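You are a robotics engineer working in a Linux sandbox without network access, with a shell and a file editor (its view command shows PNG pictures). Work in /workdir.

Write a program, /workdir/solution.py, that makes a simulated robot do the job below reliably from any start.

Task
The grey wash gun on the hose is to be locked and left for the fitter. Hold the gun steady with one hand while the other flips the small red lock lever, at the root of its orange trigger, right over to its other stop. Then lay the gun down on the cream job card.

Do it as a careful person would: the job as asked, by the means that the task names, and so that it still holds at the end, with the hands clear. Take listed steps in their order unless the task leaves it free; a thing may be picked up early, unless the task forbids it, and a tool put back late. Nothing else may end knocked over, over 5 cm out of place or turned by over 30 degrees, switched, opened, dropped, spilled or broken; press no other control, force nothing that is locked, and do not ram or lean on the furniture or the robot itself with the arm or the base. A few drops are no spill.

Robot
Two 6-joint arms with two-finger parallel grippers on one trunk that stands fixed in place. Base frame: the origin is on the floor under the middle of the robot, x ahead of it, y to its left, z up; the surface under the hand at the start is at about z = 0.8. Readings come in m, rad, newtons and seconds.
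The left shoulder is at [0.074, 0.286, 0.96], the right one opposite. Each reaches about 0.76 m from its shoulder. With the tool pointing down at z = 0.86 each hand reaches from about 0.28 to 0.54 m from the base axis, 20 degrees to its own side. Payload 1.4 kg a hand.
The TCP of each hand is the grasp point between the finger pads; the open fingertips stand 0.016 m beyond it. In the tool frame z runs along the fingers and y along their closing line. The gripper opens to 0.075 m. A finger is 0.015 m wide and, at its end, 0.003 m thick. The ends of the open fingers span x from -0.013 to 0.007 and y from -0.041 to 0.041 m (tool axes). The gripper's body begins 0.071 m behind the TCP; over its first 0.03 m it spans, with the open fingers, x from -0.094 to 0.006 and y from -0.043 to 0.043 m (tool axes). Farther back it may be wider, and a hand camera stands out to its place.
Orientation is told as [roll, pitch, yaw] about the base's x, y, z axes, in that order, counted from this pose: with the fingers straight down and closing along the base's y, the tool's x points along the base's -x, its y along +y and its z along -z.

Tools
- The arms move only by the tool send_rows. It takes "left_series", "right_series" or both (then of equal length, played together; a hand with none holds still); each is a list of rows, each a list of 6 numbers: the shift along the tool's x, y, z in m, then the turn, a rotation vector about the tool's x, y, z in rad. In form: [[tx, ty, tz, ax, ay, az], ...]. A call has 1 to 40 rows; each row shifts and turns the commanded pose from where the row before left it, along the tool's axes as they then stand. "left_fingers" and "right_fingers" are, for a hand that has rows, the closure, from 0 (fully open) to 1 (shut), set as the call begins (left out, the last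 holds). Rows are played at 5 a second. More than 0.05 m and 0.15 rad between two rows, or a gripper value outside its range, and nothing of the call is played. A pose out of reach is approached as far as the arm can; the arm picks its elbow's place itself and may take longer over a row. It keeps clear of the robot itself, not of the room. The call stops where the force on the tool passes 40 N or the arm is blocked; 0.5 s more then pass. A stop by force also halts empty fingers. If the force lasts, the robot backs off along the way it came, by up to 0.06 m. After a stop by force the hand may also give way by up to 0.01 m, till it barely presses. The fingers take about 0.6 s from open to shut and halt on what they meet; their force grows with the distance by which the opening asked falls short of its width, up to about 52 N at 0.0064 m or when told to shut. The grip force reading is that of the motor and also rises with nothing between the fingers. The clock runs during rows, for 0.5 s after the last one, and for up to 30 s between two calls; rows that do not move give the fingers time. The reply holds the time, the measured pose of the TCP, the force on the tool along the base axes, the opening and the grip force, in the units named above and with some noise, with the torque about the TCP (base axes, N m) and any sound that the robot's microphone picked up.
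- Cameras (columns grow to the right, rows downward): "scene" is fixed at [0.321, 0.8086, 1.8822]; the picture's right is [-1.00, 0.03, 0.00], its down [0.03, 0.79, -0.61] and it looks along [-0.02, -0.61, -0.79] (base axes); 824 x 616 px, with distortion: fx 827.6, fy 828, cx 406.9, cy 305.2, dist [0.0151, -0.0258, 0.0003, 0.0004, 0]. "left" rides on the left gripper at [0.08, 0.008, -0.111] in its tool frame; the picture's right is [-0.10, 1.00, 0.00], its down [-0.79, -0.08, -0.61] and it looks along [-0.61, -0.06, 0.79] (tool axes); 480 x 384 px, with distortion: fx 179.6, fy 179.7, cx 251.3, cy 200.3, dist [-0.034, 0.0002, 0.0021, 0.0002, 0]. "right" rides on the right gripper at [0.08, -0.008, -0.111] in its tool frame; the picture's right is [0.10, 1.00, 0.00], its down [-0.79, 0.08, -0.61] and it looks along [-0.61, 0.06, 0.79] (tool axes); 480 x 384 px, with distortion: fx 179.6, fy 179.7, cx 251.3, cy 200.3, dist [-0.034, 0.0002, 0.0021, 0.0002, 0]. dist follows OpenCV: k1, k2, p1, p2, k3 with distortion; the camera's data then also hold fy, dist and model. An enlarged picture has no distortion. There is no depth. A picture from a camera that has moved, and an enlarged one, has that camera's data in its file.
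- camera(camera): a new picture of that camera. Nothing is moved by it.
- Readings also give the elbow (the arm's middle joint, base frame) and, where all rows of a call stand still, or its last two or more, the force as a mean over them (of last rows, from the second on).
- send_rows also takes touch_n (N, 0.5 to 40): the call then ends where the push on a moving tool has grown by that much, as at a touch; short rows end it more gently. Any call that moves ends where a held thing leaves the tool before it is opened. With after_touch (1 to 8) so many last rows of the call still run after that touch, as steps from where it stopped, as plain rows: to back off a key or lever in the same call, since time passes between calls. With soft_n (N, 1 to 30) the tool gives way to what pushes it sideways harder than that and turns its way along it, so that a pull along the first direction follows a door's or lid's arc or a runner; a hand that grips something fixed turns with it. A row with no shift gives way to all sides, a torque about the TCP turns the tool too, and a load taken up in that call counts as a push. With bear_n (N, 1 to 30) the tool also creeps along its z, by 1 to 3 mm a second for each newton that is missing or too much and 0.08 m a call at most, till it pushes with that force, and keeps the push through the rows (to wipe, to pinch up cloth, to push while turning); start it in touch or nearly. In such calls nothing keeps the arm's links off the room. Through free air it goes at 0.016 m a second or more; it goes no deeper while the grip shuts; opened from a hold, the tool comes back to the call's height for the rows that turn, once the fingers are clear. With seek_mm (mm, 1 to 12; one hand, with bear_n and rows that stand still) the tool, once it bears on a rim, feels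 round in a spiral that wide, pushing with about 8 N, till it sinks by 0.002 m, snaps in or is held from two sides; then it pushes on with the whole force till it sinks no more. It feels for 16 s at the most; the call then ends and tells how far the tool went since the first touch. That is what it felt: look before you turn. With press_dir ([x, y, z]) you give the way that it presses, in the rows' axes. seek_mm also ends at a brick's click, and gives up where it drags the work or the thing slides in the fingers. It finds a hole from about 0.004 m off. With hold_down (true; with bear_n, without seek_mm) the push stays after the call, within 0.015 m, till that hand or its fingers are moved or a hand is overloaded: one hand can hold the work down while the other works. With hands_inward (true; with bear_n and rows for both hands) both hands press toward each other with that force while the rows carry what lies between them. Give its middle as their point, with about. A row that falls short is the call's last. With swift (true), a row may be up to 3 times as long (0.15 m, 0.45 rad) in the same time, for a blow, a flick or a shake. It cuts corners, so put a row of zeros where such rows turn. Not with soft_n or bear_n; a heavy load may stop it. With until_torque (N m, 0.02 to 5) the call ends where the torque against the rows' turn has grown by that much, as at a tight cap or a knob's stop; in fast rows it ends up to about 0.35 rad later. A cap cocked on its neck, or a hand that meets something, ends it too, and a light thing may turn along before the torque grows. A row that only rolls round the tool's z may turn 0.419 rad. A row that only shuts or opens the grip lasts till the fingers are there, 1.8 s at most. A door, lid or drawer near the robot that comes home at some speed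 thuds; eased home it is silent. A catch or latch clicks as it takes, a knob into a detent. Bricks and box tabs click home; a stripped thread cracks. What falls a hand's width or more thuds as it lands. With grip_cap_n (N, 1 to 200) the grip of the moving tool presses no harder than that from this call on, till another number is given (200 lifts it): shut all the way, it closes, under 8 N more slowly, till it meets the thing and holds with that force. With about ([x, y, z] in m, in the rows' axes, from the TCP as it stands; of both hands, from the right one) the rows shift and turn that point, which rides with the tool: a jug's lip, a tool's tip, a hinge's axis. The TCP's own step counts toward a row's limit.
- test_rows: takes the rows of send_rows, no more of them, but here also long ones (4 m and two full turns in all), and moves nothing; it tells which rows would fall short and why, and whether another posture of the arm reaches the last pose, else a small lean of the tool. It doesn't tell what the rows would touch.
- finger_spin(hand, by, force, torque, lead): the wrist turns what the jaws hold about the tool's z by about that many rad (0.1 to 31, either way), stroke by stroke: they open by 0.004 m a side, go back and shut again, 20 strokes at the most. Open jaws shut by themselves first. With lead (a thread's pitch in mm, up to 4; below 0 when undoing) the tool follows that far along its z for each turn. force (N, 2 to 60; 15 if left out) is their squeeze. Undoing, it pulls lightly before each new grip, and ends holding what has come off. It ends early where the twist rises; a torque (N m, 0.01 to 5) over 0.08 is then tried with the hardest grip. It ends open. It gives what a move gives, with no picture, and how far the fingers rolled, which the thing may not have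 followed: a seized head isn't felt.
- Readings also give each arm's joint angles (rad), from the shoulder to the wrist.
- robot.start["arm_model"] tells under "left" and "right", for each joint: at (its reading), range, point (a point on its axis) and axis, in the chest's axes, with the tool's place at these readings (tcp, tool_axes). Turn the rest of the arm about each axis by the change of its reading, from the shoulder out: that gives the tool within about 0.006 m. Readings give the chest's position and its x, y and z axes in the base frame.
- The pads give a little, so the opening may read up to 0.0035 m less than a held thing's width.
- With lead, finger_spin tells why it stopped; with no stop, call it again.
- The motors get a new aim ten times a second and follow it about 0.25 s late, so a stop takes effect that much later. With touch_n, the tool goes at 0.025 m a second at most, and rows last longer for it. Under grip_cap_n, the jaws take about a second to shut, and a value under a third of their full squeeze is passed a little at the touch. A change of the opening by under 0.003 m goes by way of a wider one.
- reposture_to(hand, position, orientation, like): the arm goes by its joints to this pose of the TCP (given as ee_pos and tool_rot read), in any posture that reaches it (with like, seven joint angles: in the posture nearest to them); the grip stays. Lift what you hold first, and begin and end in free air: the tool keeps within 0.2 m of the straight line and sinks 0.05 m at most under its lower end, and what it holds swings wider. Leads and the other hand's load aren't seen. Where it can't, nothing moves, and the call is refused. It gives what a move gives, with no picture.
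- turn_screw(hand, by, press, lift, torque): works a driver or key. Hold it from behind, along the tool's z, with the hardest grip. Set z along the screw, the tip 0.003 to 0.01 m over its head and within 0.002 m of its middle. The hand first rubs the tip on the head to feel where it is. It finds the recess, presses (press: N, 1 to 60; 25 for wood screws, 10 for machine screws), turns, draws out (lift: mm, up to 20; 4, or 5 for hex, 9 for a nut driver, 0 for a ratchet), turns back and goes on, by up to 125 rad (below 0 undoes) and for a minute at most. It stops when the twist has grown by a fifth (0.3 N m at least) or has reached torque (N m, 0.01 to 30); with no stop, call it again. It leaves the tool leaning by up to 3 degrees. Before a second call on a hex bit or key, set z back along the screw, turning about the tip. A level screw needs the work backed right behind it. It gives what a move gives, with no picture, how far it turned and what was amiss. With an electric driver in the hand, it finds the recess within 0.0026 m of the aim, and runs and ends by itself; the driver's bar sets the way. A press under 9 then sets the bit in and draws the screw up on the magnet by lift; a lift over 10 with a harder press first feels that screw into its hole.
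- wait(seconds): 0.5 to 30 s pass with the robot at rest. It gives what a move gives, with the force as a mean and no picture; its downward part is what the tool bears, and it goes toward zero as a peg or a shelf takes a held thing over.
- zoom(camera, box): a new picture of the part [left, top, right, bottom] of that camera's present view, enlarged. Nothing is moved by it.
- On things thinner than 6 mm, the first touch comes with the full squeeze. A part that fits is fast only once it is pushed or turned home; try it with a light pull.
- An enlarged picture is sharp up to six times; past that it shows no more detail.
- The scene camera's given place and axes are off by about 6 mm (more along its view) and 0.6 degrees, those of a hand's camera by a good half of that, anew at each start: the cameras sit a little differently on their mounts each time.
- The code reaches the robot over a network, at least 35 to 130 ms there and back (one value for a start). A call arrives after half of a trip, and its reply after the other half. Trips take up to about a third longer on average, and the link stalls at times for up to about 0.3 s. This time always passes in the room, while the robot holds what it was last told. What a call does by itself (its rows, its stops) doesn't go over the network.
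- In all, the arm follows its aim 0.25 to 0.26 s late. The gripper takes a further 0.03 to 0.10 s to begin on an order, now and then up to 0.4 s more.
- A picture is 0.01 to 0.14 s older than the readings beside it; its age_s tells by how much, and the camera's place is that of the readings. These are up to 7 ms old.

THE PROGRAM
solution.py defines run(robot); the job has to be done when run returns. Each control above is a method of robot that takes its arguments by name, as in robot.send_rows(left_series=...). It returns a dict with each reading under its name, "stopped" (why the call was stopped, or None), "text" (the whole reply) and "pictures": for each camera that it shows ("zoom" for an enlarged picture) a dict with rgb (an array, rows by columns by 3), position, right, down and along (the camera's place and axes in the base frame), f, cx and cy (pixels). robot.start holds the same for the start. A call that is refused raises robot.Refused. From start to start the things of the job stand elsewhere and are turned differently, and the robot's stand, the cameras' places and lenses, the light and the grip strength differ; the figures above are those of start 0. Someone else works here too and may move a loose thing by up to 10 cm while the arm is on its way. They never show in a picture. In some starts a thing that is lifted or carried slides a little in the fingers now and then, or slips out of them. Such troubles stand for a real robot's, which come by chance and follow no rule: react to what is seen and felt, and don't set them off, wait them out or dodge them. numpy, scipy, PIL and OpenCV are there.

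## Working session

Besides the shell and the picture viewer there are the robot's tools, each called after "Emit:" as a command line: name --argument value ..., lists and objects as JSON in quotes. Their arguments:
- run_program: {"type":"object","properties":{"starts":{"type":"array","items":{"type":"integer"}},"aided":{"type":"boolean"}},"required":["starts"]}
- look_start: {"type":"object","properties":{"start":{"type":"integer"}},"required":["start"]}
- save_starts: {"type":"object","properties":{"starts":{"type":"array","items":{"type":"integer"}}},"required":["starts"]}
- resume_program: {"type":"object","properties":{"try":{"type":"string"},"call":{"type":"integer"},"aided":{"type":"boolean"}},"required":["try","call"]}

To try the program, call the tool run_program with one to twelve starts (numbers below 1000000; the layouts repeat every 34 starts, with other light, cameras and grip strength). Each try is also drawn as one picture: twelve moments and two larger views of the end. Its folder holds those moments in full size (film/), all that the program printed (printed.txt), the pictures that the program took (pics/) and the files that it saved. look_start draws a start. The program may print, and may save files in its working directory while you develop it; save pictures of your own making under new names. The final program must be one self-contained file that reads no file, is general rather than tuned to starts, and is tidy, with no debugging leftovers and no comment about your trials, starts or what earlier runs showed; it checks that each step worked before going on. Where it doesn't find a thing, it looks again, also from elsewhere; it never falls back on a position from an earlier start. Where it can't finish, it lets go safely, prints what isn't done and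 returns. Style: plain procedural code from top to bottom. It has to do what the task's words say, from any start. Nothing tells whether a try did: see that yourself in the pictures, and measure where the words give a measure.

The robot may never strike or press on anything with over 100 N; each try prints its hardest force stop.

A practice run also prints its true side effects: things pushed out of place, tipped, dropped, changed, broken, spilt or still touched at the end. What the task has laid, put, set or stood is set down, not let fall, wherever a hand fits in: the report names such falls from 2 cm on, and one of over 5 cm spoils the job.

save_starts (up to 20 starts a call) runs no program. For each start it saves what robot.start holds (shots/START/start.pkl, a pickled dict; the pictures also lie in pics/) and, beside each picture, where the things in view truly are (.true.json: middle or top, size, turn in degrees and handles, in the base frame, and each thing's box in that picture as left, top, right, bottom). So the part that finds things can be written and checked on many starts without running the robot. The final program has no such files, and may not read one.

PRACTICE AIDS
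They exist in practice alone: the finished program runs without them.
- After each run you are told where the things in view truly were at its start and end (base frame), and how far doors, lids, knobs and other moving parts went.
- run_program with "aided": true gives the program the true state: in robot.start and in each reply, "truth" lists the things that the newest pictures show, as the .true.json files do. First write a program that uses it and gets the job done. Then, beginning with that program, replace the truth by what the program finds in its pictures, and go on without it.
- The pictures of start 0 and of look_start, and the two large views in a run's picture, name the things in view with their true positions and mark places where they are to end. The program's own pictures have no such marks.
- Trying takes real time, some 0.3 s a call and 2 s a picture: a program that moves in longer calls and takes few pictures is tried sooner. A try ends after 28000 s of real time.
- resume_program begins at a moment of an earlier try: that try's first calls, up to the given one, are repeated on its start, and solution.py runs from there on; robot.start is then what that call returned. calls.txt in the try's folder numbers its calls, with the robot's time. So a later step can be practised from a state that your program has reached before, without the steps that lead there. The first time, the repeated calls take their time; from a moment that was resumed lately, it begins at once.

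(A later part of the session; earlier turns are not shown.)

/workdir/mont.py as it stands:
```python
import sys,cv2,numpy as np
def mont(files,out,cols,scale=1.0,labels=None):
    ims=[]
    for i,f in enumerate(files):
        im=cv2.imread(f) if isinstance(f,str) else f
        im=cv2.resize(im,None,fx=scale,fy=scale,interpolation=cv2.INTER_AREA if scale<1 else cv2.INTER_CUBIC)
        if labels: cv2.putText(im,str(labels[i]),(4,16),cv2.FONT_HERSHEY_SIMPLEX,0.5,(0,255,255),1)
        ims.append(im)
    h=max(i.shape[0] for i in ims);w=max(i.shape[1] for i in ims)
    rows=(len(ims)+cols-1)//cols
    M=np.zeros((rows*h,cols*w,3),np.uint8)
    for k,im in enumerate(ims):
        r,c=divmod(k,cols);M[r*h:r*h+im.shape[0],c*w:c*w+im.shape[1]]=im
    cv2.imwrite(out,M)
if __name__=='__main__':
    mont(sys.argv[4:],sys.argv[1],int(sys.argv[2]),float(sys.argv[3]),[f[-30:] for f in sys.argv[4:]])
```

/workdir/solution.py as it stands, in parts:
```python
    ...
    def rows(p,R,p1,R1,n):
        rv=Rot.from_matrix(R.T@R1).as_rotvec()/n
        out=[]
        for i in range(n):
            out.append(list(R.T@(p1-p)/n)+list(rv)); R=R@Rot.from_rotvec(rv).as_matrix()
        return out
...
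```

View /workdir/v/m1.png

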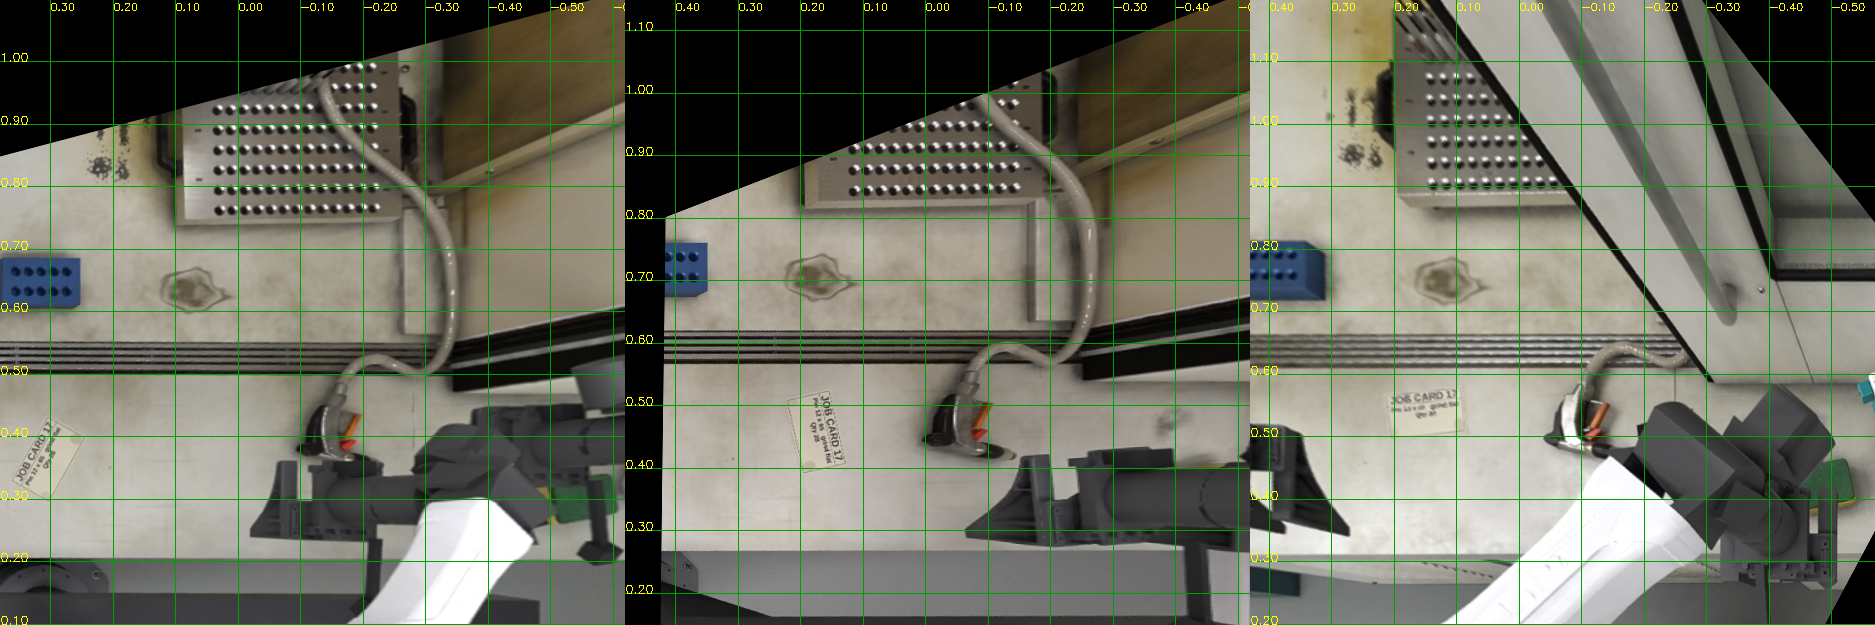

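View /workdir/runs/004_start17/film.png

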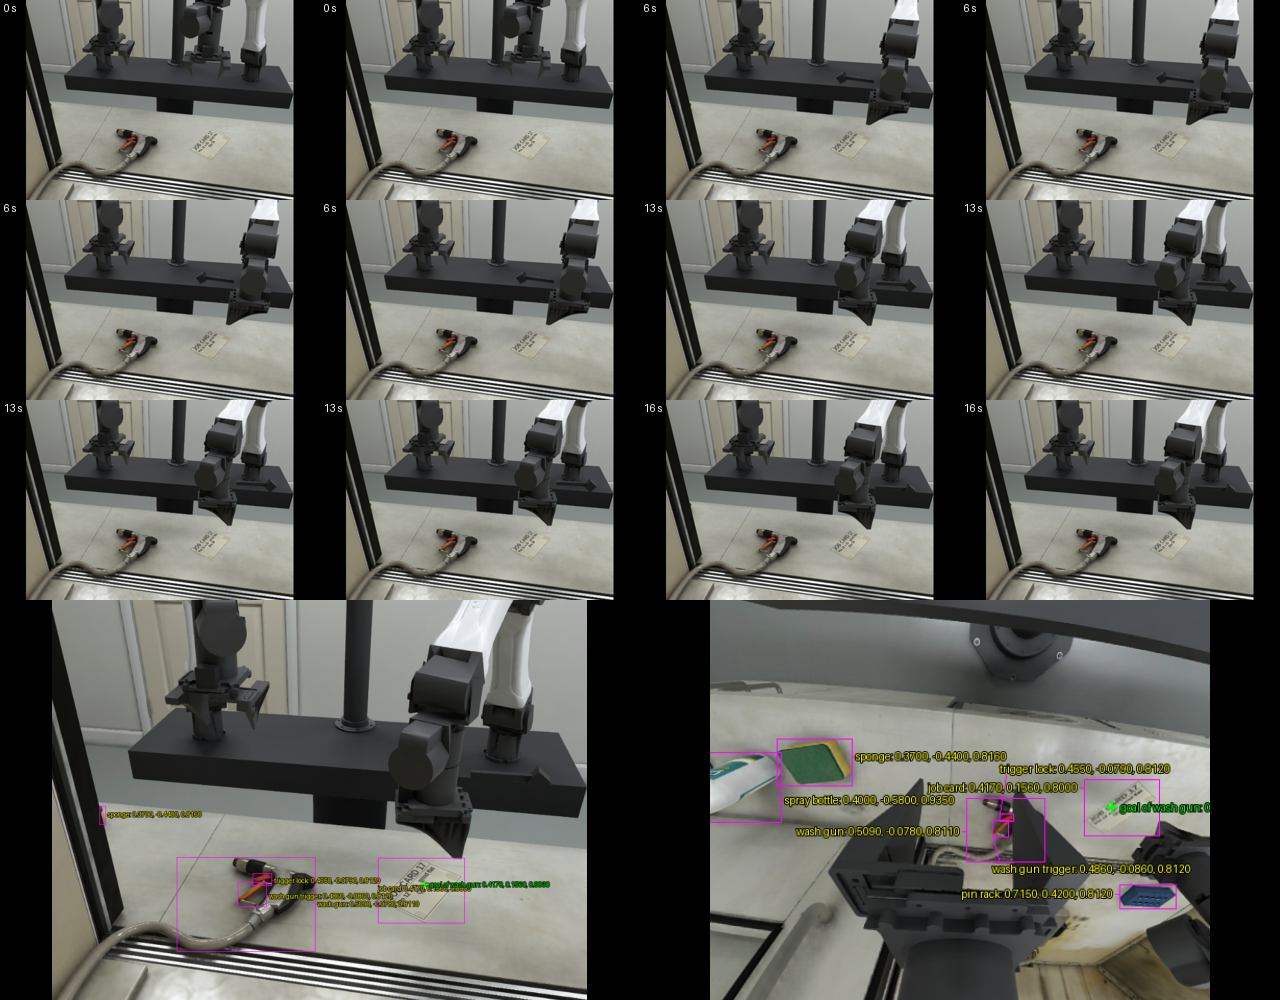

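```bash
cd /workdir; cat > base.py <<'E'
import numpy as np, cv2
from scipy.spatial.transform import Rotation as Rot
np.set_printoptions(precision=4,suppress=True,linewidth=170)
R0=np.diag([-1.,1,-1])
S={}
def rz(a): return Rot.from_euler('z',a,degrees=True).as_matrix()
def att(az,lean,side=0):
    return rz(az)@Rot.from_euler('x',side,degrees=True).as_matrix()@Rot.from_euler('y',lean,degrees=True).as_matrix()@R0
def proj(p,X):
    d=np.asarray(X,float)-p['position']
    z=d@p['along'];x=d@p['right']/z;y=d@p['down']/z
    if 'dist' in p:
        k1,k2,p1,p2,k3=p['dist'];r=x*x+y*y;f=1+k1*r+k2*r*r+k3*r**3
        x,y=x*f+2*p1*x*y+p2*(r+2*x*x),y*f+p1*(r+2*y*y)+2*p2*x*y
    return np.stack([p['cx']+p['f']*x,p['cy']+p.get('fy',p['f'])*y],-1)
TIP=np.array([0,0,0.016])
def pose(h):
    r=S['r'];R=Rot.from_euler('xyz',r[h+'_tool_rot']).as_matrix()@R0
    return np.array(r[h+'_ee_pos'])+R@TIP,R
def init(robot):
    S['robot']=robot;S['r']=robot.start
    for h in('left','right'): S[h]=pose(h)
    S['pics']=robot.start.get('pictures',{})
    S['truth']={t['name']:t for t in robot.start.get('truth',[])}
def rows_to(p,R,p1,R1,step,turn):
    rv=Rot.from_matrix(R.T@R1).as_rotvec()
    n=max(1,int(np.ceil(max(np.linalg.norm(p1-p)/step,np.linalg.norm(rv)/turn))))
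    out=[]
    for i in range(n):
        Ra=R@Rot.from_rotvec(rv*i/n).as_matrix();Rb=R@Rot.from_rotvec(rv*(i+1)/n).as_matrix()
        out.append([float(v) for v in np.r_[Ra.T@((p1-p)/n-(Rb-Ra)@TIP),rv/n]])
    return out
def go(h,p1,R1=None,step=0.03,turn=0.13,fingers=None,still=0,say='',**kw):
    p,R=S[h];R1=R if R1 is None else R1
    pts=np.atleast_2d(p1);rows=[]
    for q in pts:
        rows+=rows_to(p,R,q,R1,step,turn);p,R=q,R1
    rows+=[[0.]*6]*still
    if fingers is not None: kw[h+'_fingers']=fingers
    for i in range(0,len(rows),40):
        r=S['robot'].send_rows(**{h+'_series':rows[i:i+40]},**kw);S['r']=r
        if r['stopped']:break
    S[h]=(np.array(p),R1)
    m,M=pose(h)
    print(f"{r['clock']:.1f} {say} {h} cmd",p,'err',(m-p)*1000,'rot',np.degrees(Rot.from_matrix(M@R1.T).as_rotvec()).round(1),'F',r[h+'_wrist_force'],'w',r[h+'_gripper_width'],r[h+'_grasp_force'],r['stopped'] or '',[l for l in r['text'].split('\n') if not l.startswith(('left_','right_','chest','clock','left joints','right joints'))])
    if r['stopped']: S[h]=(m,M)
    return r
def truth(r):
    for t in r.get('truth',[]): S['truth'][t['name']]=t
    T=S['truth']
    print('   truth gun',T['wash gun']['centre'],T['wash gun']['yaw'],T['wash gun']['tilt'],T['wash gun']['foot_top_z'],'lock',T['trigger lock']['pivot'],T['trigger lock']['axis'],T['trigger lock']['now'],'trig',T['wash gun trigger']['now'],'card',T['job card']['centre'],T['job card']['yaw'])
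def zs(X,w=110):
    u,v=proj(S['pics']['scene'],X)
    r=S['robot'].zoom(camera='scene',box=[int(max(0,u-w)),int(max(0,v-w*.75)),int(min(824,u+w)),int(min(616,v+w*.75))]);truth(r);return r
def zh(h,box):
    r=S['robot'].zoom(camera=h,box=box);return r
E
cat > exp.py <<'E'
def run(robot):
    init(robot)
    P=np.array(S['truth']['trigger lock']['pivot']);P[2]=0.8
    RR=att(-80,25,10)
    go('right',P+[0,-0.05,0.12],RR,fingers=0)
    zh('right',[190,130,310,226])
    go('right',P+[0.02,-0.04,0.06],RR,fingers=0)
    zh('right',[170,120,330,248])
    go('right',P+[-0.01,-0.08,0.14],RR,fingers=1)
    RL=att(-97,-35)
    T=P+[-0.008,0.052,0.003]
    go('left',T+[0,0.02,0.07],RL,fingers=0.2)
    zh('left',[170,130,330,258]);zs(P)
    go('left',T+[0,0,0.03],RL)
    zh('left',[170,130,330,258]);zs(P)
    go('left',T,RL,step=0.01)
    zh('left',[170,130,330,258]);zs(P)
    go('left',T,RL,fingers=1,still=5)
    zh('left',[170,130,330,258]);zs(P)
    go('right',P+[0.003,-0.032,0.06],RR)
    zh('right',[190,140,310,236]);zs(P)
    go('right',P+[0.003,-0.032,0.03],RR)
    zh('right',[190,140,310,236]);zs(P)
    robot.camera(camera='scene')
E
cat base.py exp.py > solution.py
```

```text
(no output)
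```

Emit:
run_program --starts '[17]' --aided true

```text
start 17: the program ran to its end; ended at 18 s after 24 calls; force stops 0; side effects: wash gun is still touched; picture: runs/005_start17/film.png
truly, at the start (base frame, m): wash gun middle [0.509, -0.078, 0.811], turned -120.0 degrees; trigger lock middle [0.455, -0.079, 0.812], turned to 0.0 degrees (shut 0.0, open 30.0); job card middle [0.417, 0.156, 0.8], turned 152.0 degrees; wash gun trigger middle [0.486, -0.086, 0.812], turned to -0.0 degrees (shut 0.0, open 14.0); sponge middle [0.37, -0.44, 0.816]; spray bottle middle [0.4, -0.58, 0.935], turned -70.0 degrees
truly, at the end (base frame, m): wash gun middle [0.513, -0.089, 0.813], turned -75.0 degrees; trigger lock middle [0.46, -0.092, 0.813], turned to 0.0 degrees (shut 0.0, open 30.0); job card middle [0.417, 0.156, 0.8], turned 152.0 degrees; wash gun trigger middle [0.491, -0.098, 0.813], turned to -0.0 degrees (shut 0.0, open 14.0); sponge middle [0.37, -0.44, 0.816]
truly, parts that move: trigger lock turns from 0 (shut) to 30 (open) degrees: 0 at the start, 0 to 0 on the way, 0 at the end; wash gun trigger turns from 0 (shut) to 14 (open) degrees: -0 at the start, -0 to -0 on the way, -0 at the end
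2.9  right cmd [ 0.449 -0.119  0.92 ] err [ 0.5126 -0.0407  4.9622] rot [-0.6 -0.7  0.5] F [0.1, 0.4, 2.4] w 0.0749 0.1  []
4.3  right cmd [ 0.469 -0.109  0.86 ] err [ 1.2111 -1.8454  3.8598] rot [-0.6 -0.5  0.2] F [-5.2, -0.3, 1.1] w 0.0749 0.0  []
5.7  right cmd [ 0.439 -0.149  0.94 ] err [ 16.9279  24.8325 -52.2835] rot [-0.7  1.   0.3] F [-1.5, 0.5, 0.1] w 0.0 39.2 stopped in row 4 (right hand): the arm was blocked; the commanded pose is now the measured one ['the right forearm leant on something, up to 15 N', 'stops so far: 1', 'stopped in row 4 (right hand): the arm was blocked; the commanded pose is now the measured one']
9.1  left cmd [0.441 0.003 0.873] err [-1.4706  0.4975  2.9774] rot [ 0.  -0.6  0.1] F [-6.4, 2.4, -0.4] w 0.0601 0.2  ['stops so far: 1']
   truth gun [0.509, -0.078, 0.811] -120.0 90 [0.798, 0.825] lock [0.449, -0.069, 0.812] [0.01, 0.01, 1.0] 0.0 trig -0.0 card [0.417, 0.156, 0.8] 152.0
10.4  left cmd [ 0.441 -0.017  0.833] err [3.4876 0.0312 7.9901] rot [-0.7 -0.9  0. ] F [-0.4, 1.5, 1.4] w 0.0601 0.0  ['stops so far: 1']
   truth gun [0.509, -0.078, 0.811] -120.0 90 [0.798, 0.825] lock [0.449, -0.069, 0.812] [0.01, 0.01, 1.0] 0.0 trig -0.0 card [0.417, 0.156, 0.8] 152.0
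12.1  left cmd [ 0.441 -0.017  0.803] err [ 6.9618 -1.6572 18.3371] rot [-1.1 -1.9  0.3] F [-0.3, 1.3, 4.8] w 0.0601 0.0  ['stops so far: 1']
   truth gun [0.509, -0.079, 0.812] -106.0 90 [0.798, 0.825] lock [0.449, -0.07, 0.812] [0.0, 0.01, 1.0] 0.0 trig -0.0 card [0.417, 0.156, 0.8] 152.0
14.6  left cmd [ 0.441 -0.017  0.803] err [ 2.9704 -0.0657 17.5891] rot [-0.7 -0.7  0.2] F [-3.8, 4.7, 5.3] w 0.0002 40.4  ['stops so far: 1']
   truth gun [0.513, -0.089, 0.813] -75.0 90 [0.797, 0.83] lock [0.452, -0.083, 0.812] [-0.01, 0.04, 1.0] 0.0 trig -0.0 card [0.417, 0.156, 0.8] 152.0
16.1  right cmd [ 0.452 -0.101  0.86 ] err [3.3405 0.248  5.5581] rot [ 0.2 -0.6  0.1] F [2.8, -0.5, 2.2] w 0.0 39.2  ['stops so far: 1']
   truth gun [0.513, -0.089, 0.813] -75.0 90 [0.797, 0.83] lock [0.452, -0.083, 0.812] [-0.01, 0.04, 1.0] 0.0 trig -0.0 card [0.417, 0.156, 0.8] 152.0
17.4  right cmd [ 0.452 -0.101  0.83 ] err [3.5475 0.7726 6.8712] rot [ 0.3 -0.6 -0. ] F [-0.1, -1.0, 2.2] w 0.0 39.4  ['stops so far: 1']
   truth gun [0.513, -0.089, 0.813] -75.0 90 [0.797, 0.83] lock [0.452, -0.083, 0.812] [-0.01, 0.04, 1.0] 0.0 trig -0.0 card [0.417, 0.156, 0.8] 152.0
```

```bash
cd /workdir/runs/005_start17/pics; ls *zoom.png | tr '\n' ' '; python3 - <<'E'
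import sys,glob,cv2;sys.path.insert(0,'/workdir')
from mont import mont
fs=sorted(glob.glob('*zoom.png'))
ims=[cv2.resize(cv2.imread(f),(480,384),interpolation=cv2.INTER_AREA) for f in fs]
mont(ims,'/workdir/v/m1.png',4,1,fs)
E
```

```text
002_zoom.png 004_zoom.png 008_zoom.png 009_zoom.png 011_zoom.png 012_zoom.png 015_zoom.png 016_zoom.png 018_zoom.png 019_zoom.png 021_zoom.png 022_zoom.png 025_zoom.png 026_zoom.png 
```

View /workdir/v/m1.png

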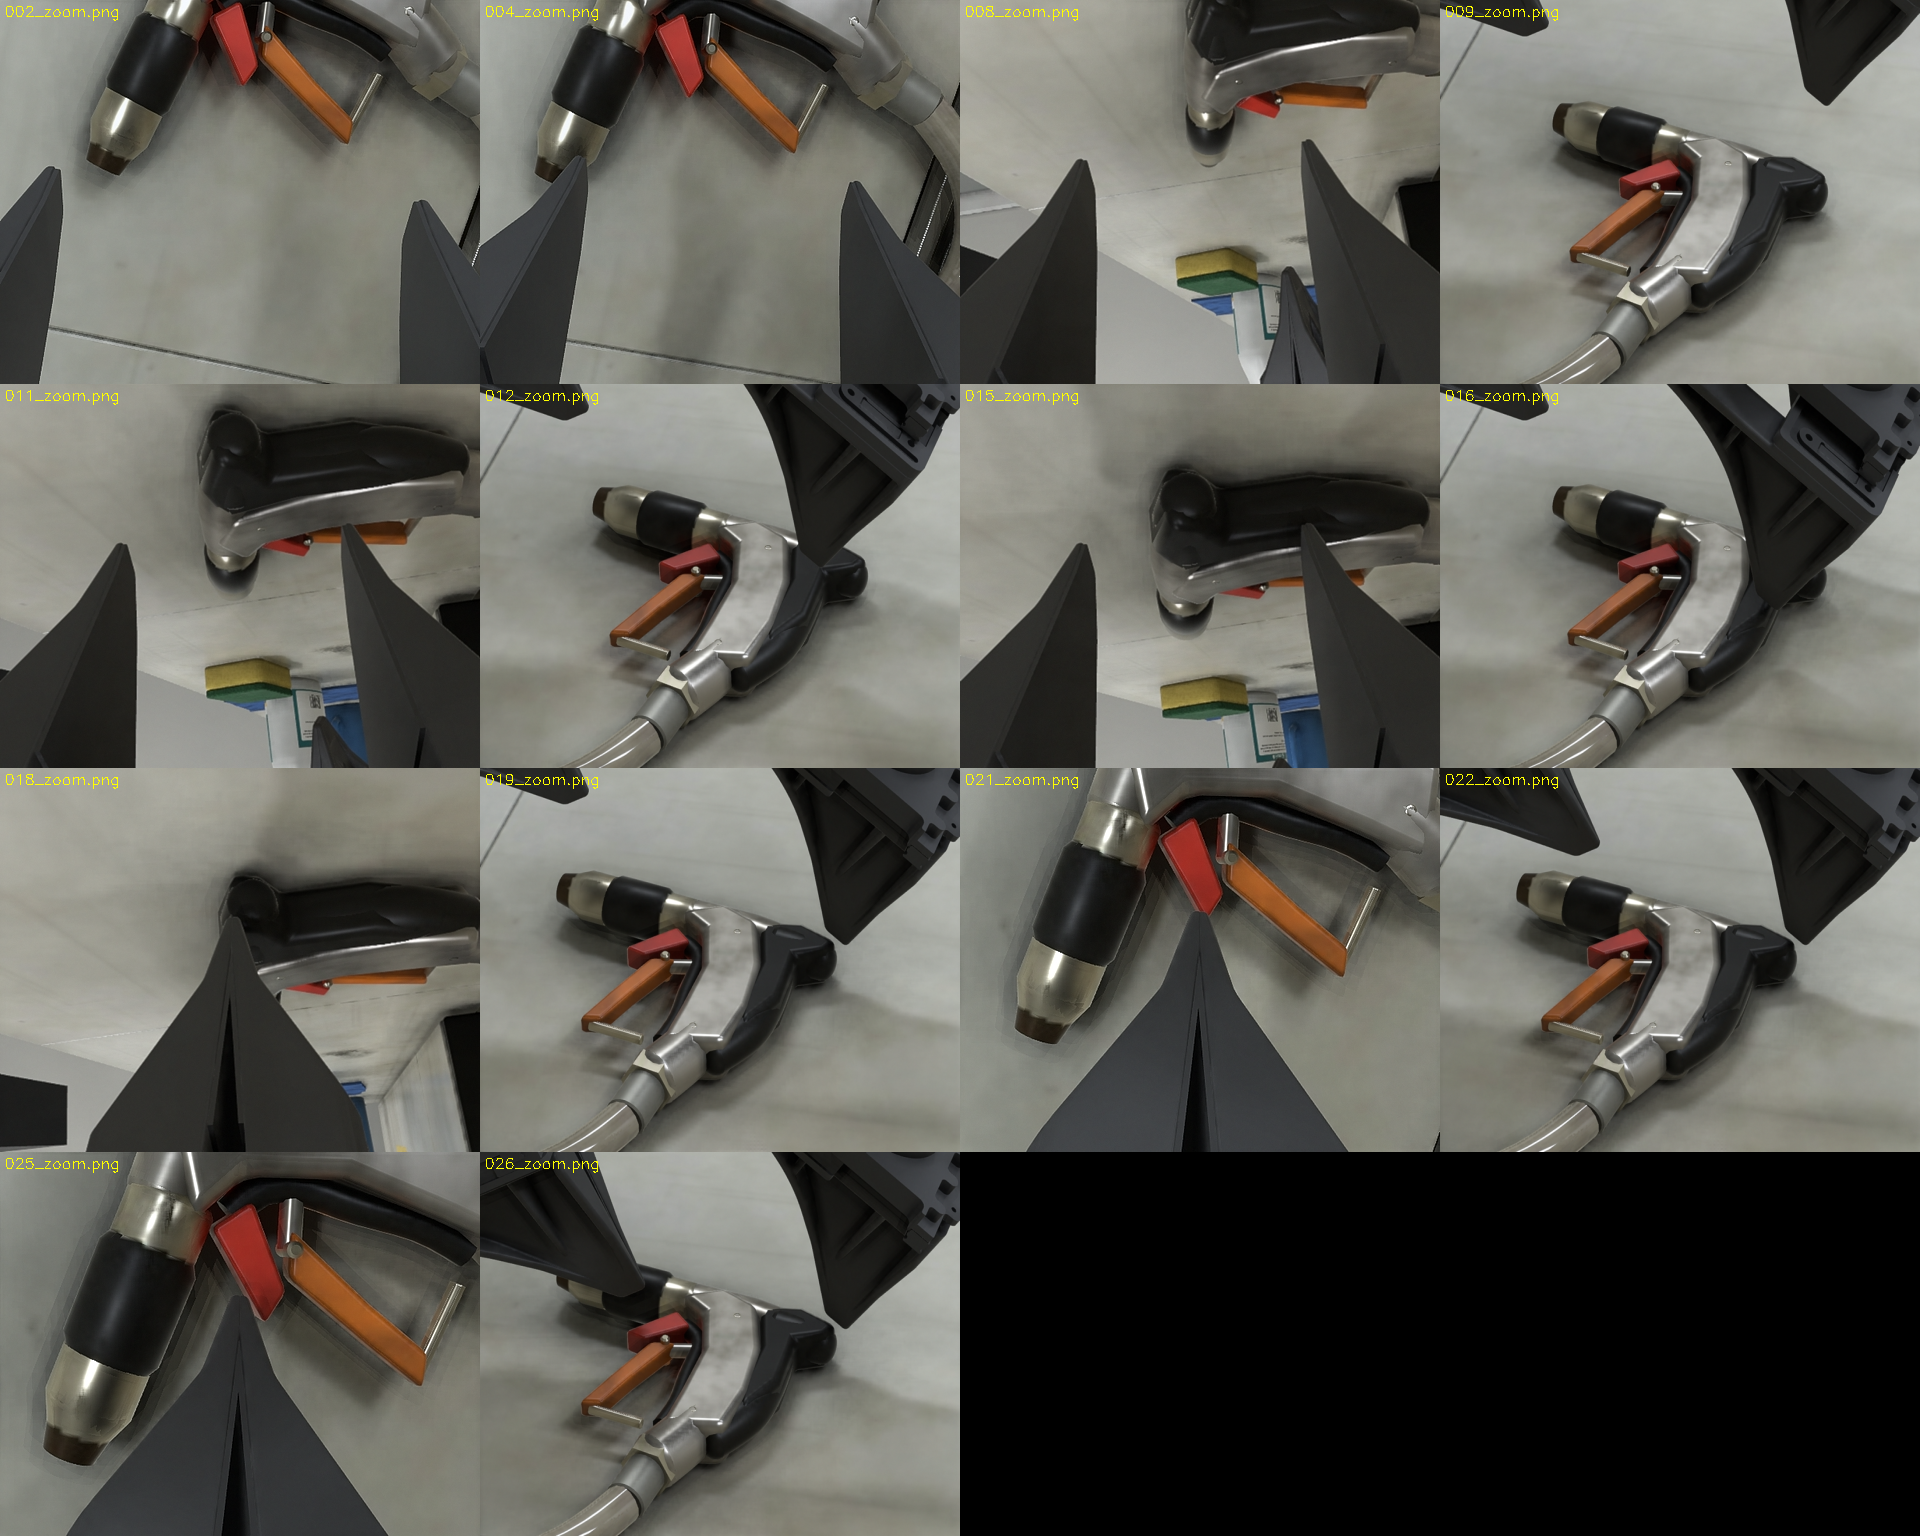

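View /workdir/runs/005_start17/film.png

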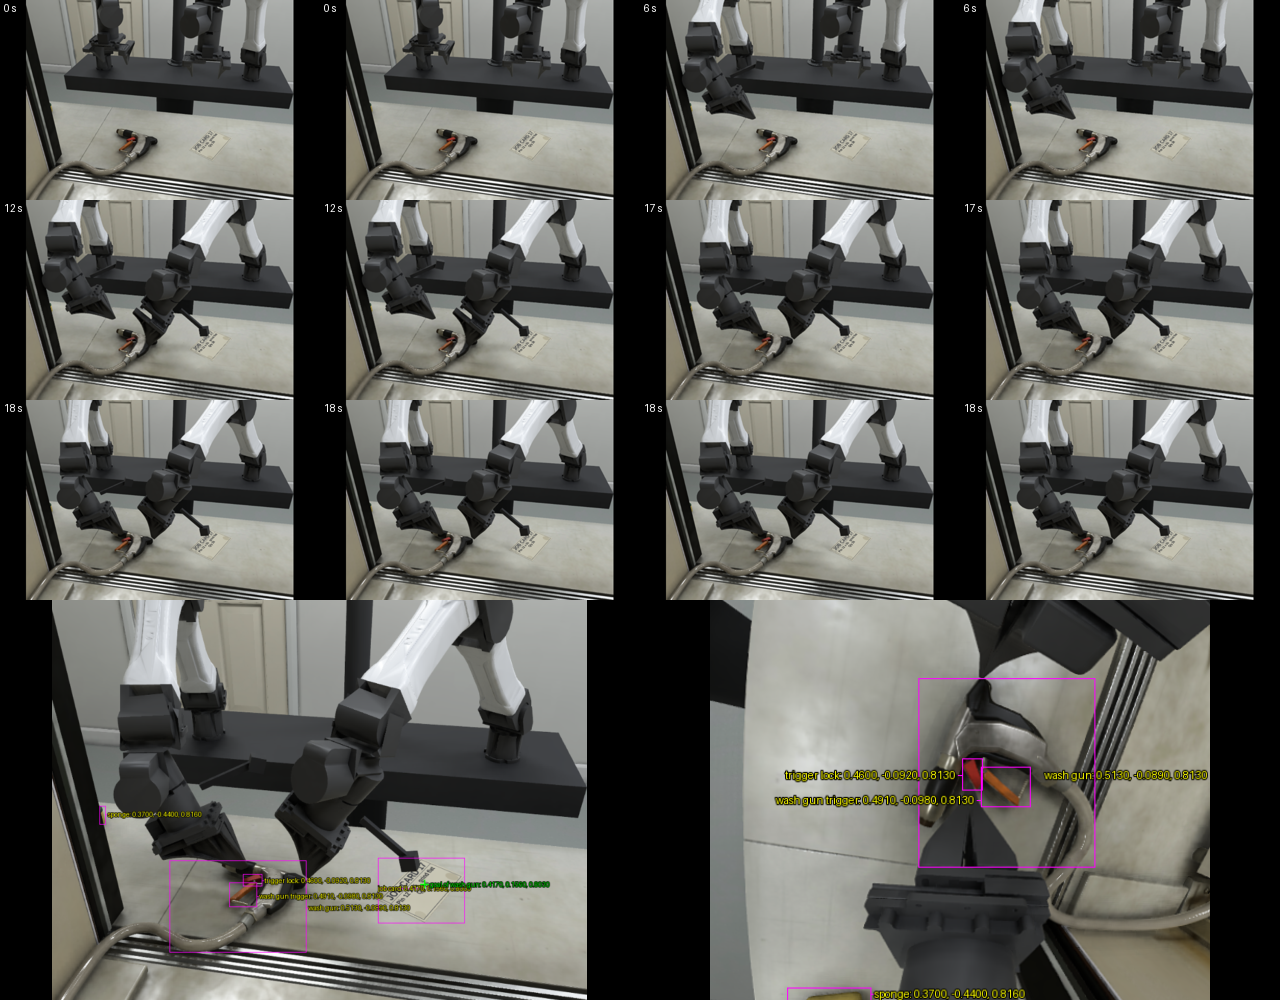

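```bash
cd /workdir; cat > exp.py <<'E'
import pickle
def run(robot):
    init(robot)
    log=[]
    def g(h,p,R=None,**k):
        r=go(h,p,R,**k)
        log.append(dict(h=h,cmd=S[h],meas=pose(h),q=r[h+'_joint angles'],F=r[h+'_wrist_force'],say=k.get('say')))
    rng=np.random.default_rng(0)
    g('left',np.array([0.35,0.25,0.95]))
    for h,p0,R in(('right',np.array([0.40,-0.07,0.86]),att(-75,25,10)),('left',np.array([0.40,0.05,0.86]),att(-97,-35))):
        g(h,p0,R,fingers=1)
        g(h,p0,still=10,say='still')
        for ax in range(3):
            e=np.eye(3)[ax]
            for d in (4,8,12,8,4,0,-4,-8,-12,-8,-4,0):
                g(h,p0+e*d*0.001,say='step')
        for i in range(4):
            p=p0+rng.uniform(-0.015,0.015,3)
            g(h,p,say='rand')
            v=np.array([1,1,1.])/3**.5
            g(h,[p+v*a*0.001 for a in (10,10,-8,-8,6,6,-4,-4,2,2,0)],say='dither')
        for i in range(4):
            p=p0+rng.uniform(-0.015,0.015,3)
            g(h,p,say='rand')
            for k in range(3):
                g(h,S[h][0]+p-pose(h)[0],say='corr');print('      left over',(pose(h)[0]-p)*1000)
        if h=='right': g(h,np.array([0.3,-0.2,0.98]),att(0,0))
    pickle.dump((log,robot.start['arm_model']),open('log.pkl','wb'))
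E
cat base.py exp.py > solution.py
```

```text
(no output)
```

Emit:
run_program --starts '[17]'

```text
start 17: the program ran to its end; ended at 134 s after 126 calls; force stops 0; side effects: none; picture: runs/006_start17/film.png
truly, at the start (base frame, m): wash gun middle [0.509, -0.078, 0.811], turned -120.0 degrees; trigger lock middle [0.455, -0.079, 0.812], turned to 0.0 degrees (shut 0.0, open 30.0); job card middle [0.417, 0.156, 0.8], turned 152.0 degrees; wash gun trigger middle [0.486, -0.086, 0.812], turned to -0.0 degrees (shut 0.0, open 14.0); sponge middle [0.37, -0.44, 0.816]; spray bottle middle [0.4, -0.58, 0.935], turned -70.0 degrees
truly, at the end (base frame, m): wash gun middle [0.509, -0.078, 0.811], turned -120.0 degrees; trigger lock middle [0.455, -0.079, 0.812], turned to 0.0 degrees (shut 0.0, open 30.0); job card middle [0.417, 0.156, 0.8], turned 152.0 degrees; wash gun trigger middle [0.486, -0.086, 0.812], turned to -0.0 degrees (shut 0.0, open 14.0); sponge middle [0.37, -0.44, 0.816]; spray bottle middle [0.4, -0.58, 0.935], turned -70.0 degrees
truly, parts that move: trigger lock turns from 0 (shut) to 30 (open) degrees: 0 at the start, 0 to 0 on the way, 0 at the end; wash gun trigger turns from 0 (shut) to 14 (open) degrees: -0 at the start, -0 to -0 on the way, -0 at the end
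04] rot [ 0.4 -0.1  0.1] F [5.5, -2.6, 0.1] w 0.0001 39.0  []
122.0 corr left cmd [0.3976 0.0633 0.8759] err [ 1.2615 -1.1111 -4.2808] rot [0.4 0.  0.1] F [4.4, -2.2, -0.6] w 0.0001 39.3  []
      left over [-0.6875  0.4966 -1.3904]
122.8 corr left cmd [0.3983 0.0628 0.8773] err [-1.1565  0.554  -6.1062] rot [0.7 0.6 0.1] F [0.5, -1.0, -0.8] w 0.0001 39.2  []
      left over [-2.4181  1.6651 -1.8254]
123.7 corr left cmd [0.4007 0.0611 0.8791] err [-0.9705  0.6803 -3.7146] rot [0.5 0.2 0.1] F [-1.7, 0.3, -1.7] w 0.0001 39.2  []
      left over [0.186  0.1263 2.3916]
124.5 rand left cmd [0.3957 0.0521 0.8547] err [ 4.2942 -1.854   6.0882] rot [-0.4 -1.   0.1] F [0.8, 1.2, 3.0] w 0.0001 39.3  []
125.3 corr left cmd [0.3914 0.054  0.8486] err [ 2.3446 -0.8496  2.8459] rot [-0.2 -0.4  0.1] F [-0.3, 0.7, 1.7] w 0.0001 39.0  []
      left over [-1.9496  1.0044 -3.2424]
126.1 corr left cmd [0.3934 0.053  0.8518] err [-0.2787  0.6903 -0.7153] rot [-0.  -0.1 -0. ] F [-3.9, 2.9, -0.4] w 0.0001 39.2  []
      left over [-2.6234  1.5399 -3.5612]
127.0 corr left cmd [0.396  0.0515 0.8554] err [1.2085 0.2769 1.5519] rot [-0.2 -0.5  0.1] F [-3.2, 1.4, -0.1] w 0.0001 39.6  []
      left over [ 1.4872 -0.4134  2.2673]
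127.8 rand left cmd [0.4028 0.0451 0.8567] err [0.2603 0.499  1.1745] rot [-0.2 -0.4  0. ] F [-4.6, 2.5, -0.8] w 0.0001 39.3  []
128.6 corr left cmd [0.4026 0.0446 0.8556] err [0.5524 0.8942 2.4493] rot [-0.2 -0.5  0.1] F [-2.9, 1.9, -0.5] w 0.0001 39.6  []
      left over [0.2921 0.3952 1.2748]
129.4 corr left cmd [0.4023 0.0442 0.8543] err [0.7127 1.2933 3.2237] rot [-0.2 -0.4  0. ] F [-2.1, 2.5, -0.1] w 0.0001 39.4  []
      left over [0.1603 0.399  0.7745]
130.3 corr left cmd [0.4021 0.0438 0.8535] err [1.2731 1.4923 3.3982] rot [-0.2 -0.4  0. ] F [-0.4, 1.8, 1.9] w 0.0001 39.2  []
      left over [0.5603 0.199  0.1745]
131.2 rand left cmd [0.4117 0.0418 0.8637] err [-0.0189 -0.4784  2.6274] rot [-0.2 -0.4  0. ] F [-6.2, 3.5, -1.6] w 0.0001 39.0  []
132.0 corr left cmd [0.4117 0.0423 0.8611] err [ 0.3722 -0.3708  4.664 ] rot [-0.3 -0.4  0.2] F [-3.9, 1.7, 0.8] w 0.0001 39.4  []
      left over [0.3911 0.1076 2.0365]
132.8 corr left cmd [0.4113 0.0422 0.859 ] err [ 1.1557 -0.4492  5.8913] rot [-0.2 -0.4  0.1] F [-1.6, 0.9, 0.2] w 0.0001 39.5  []
      left over [ 0.7835 -0.0784  1.2273]
133.7 corr left cmd [0.4106 0.0423 0.8578] err [ 1.9653 -1.0574  6.0375] rot [-0.4 -0.5  0.1] F [1.5, -0.3, 1.3] w 0.0001 39.3  []
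      left over [ 0.8095 -0.6081  0.1462]
```

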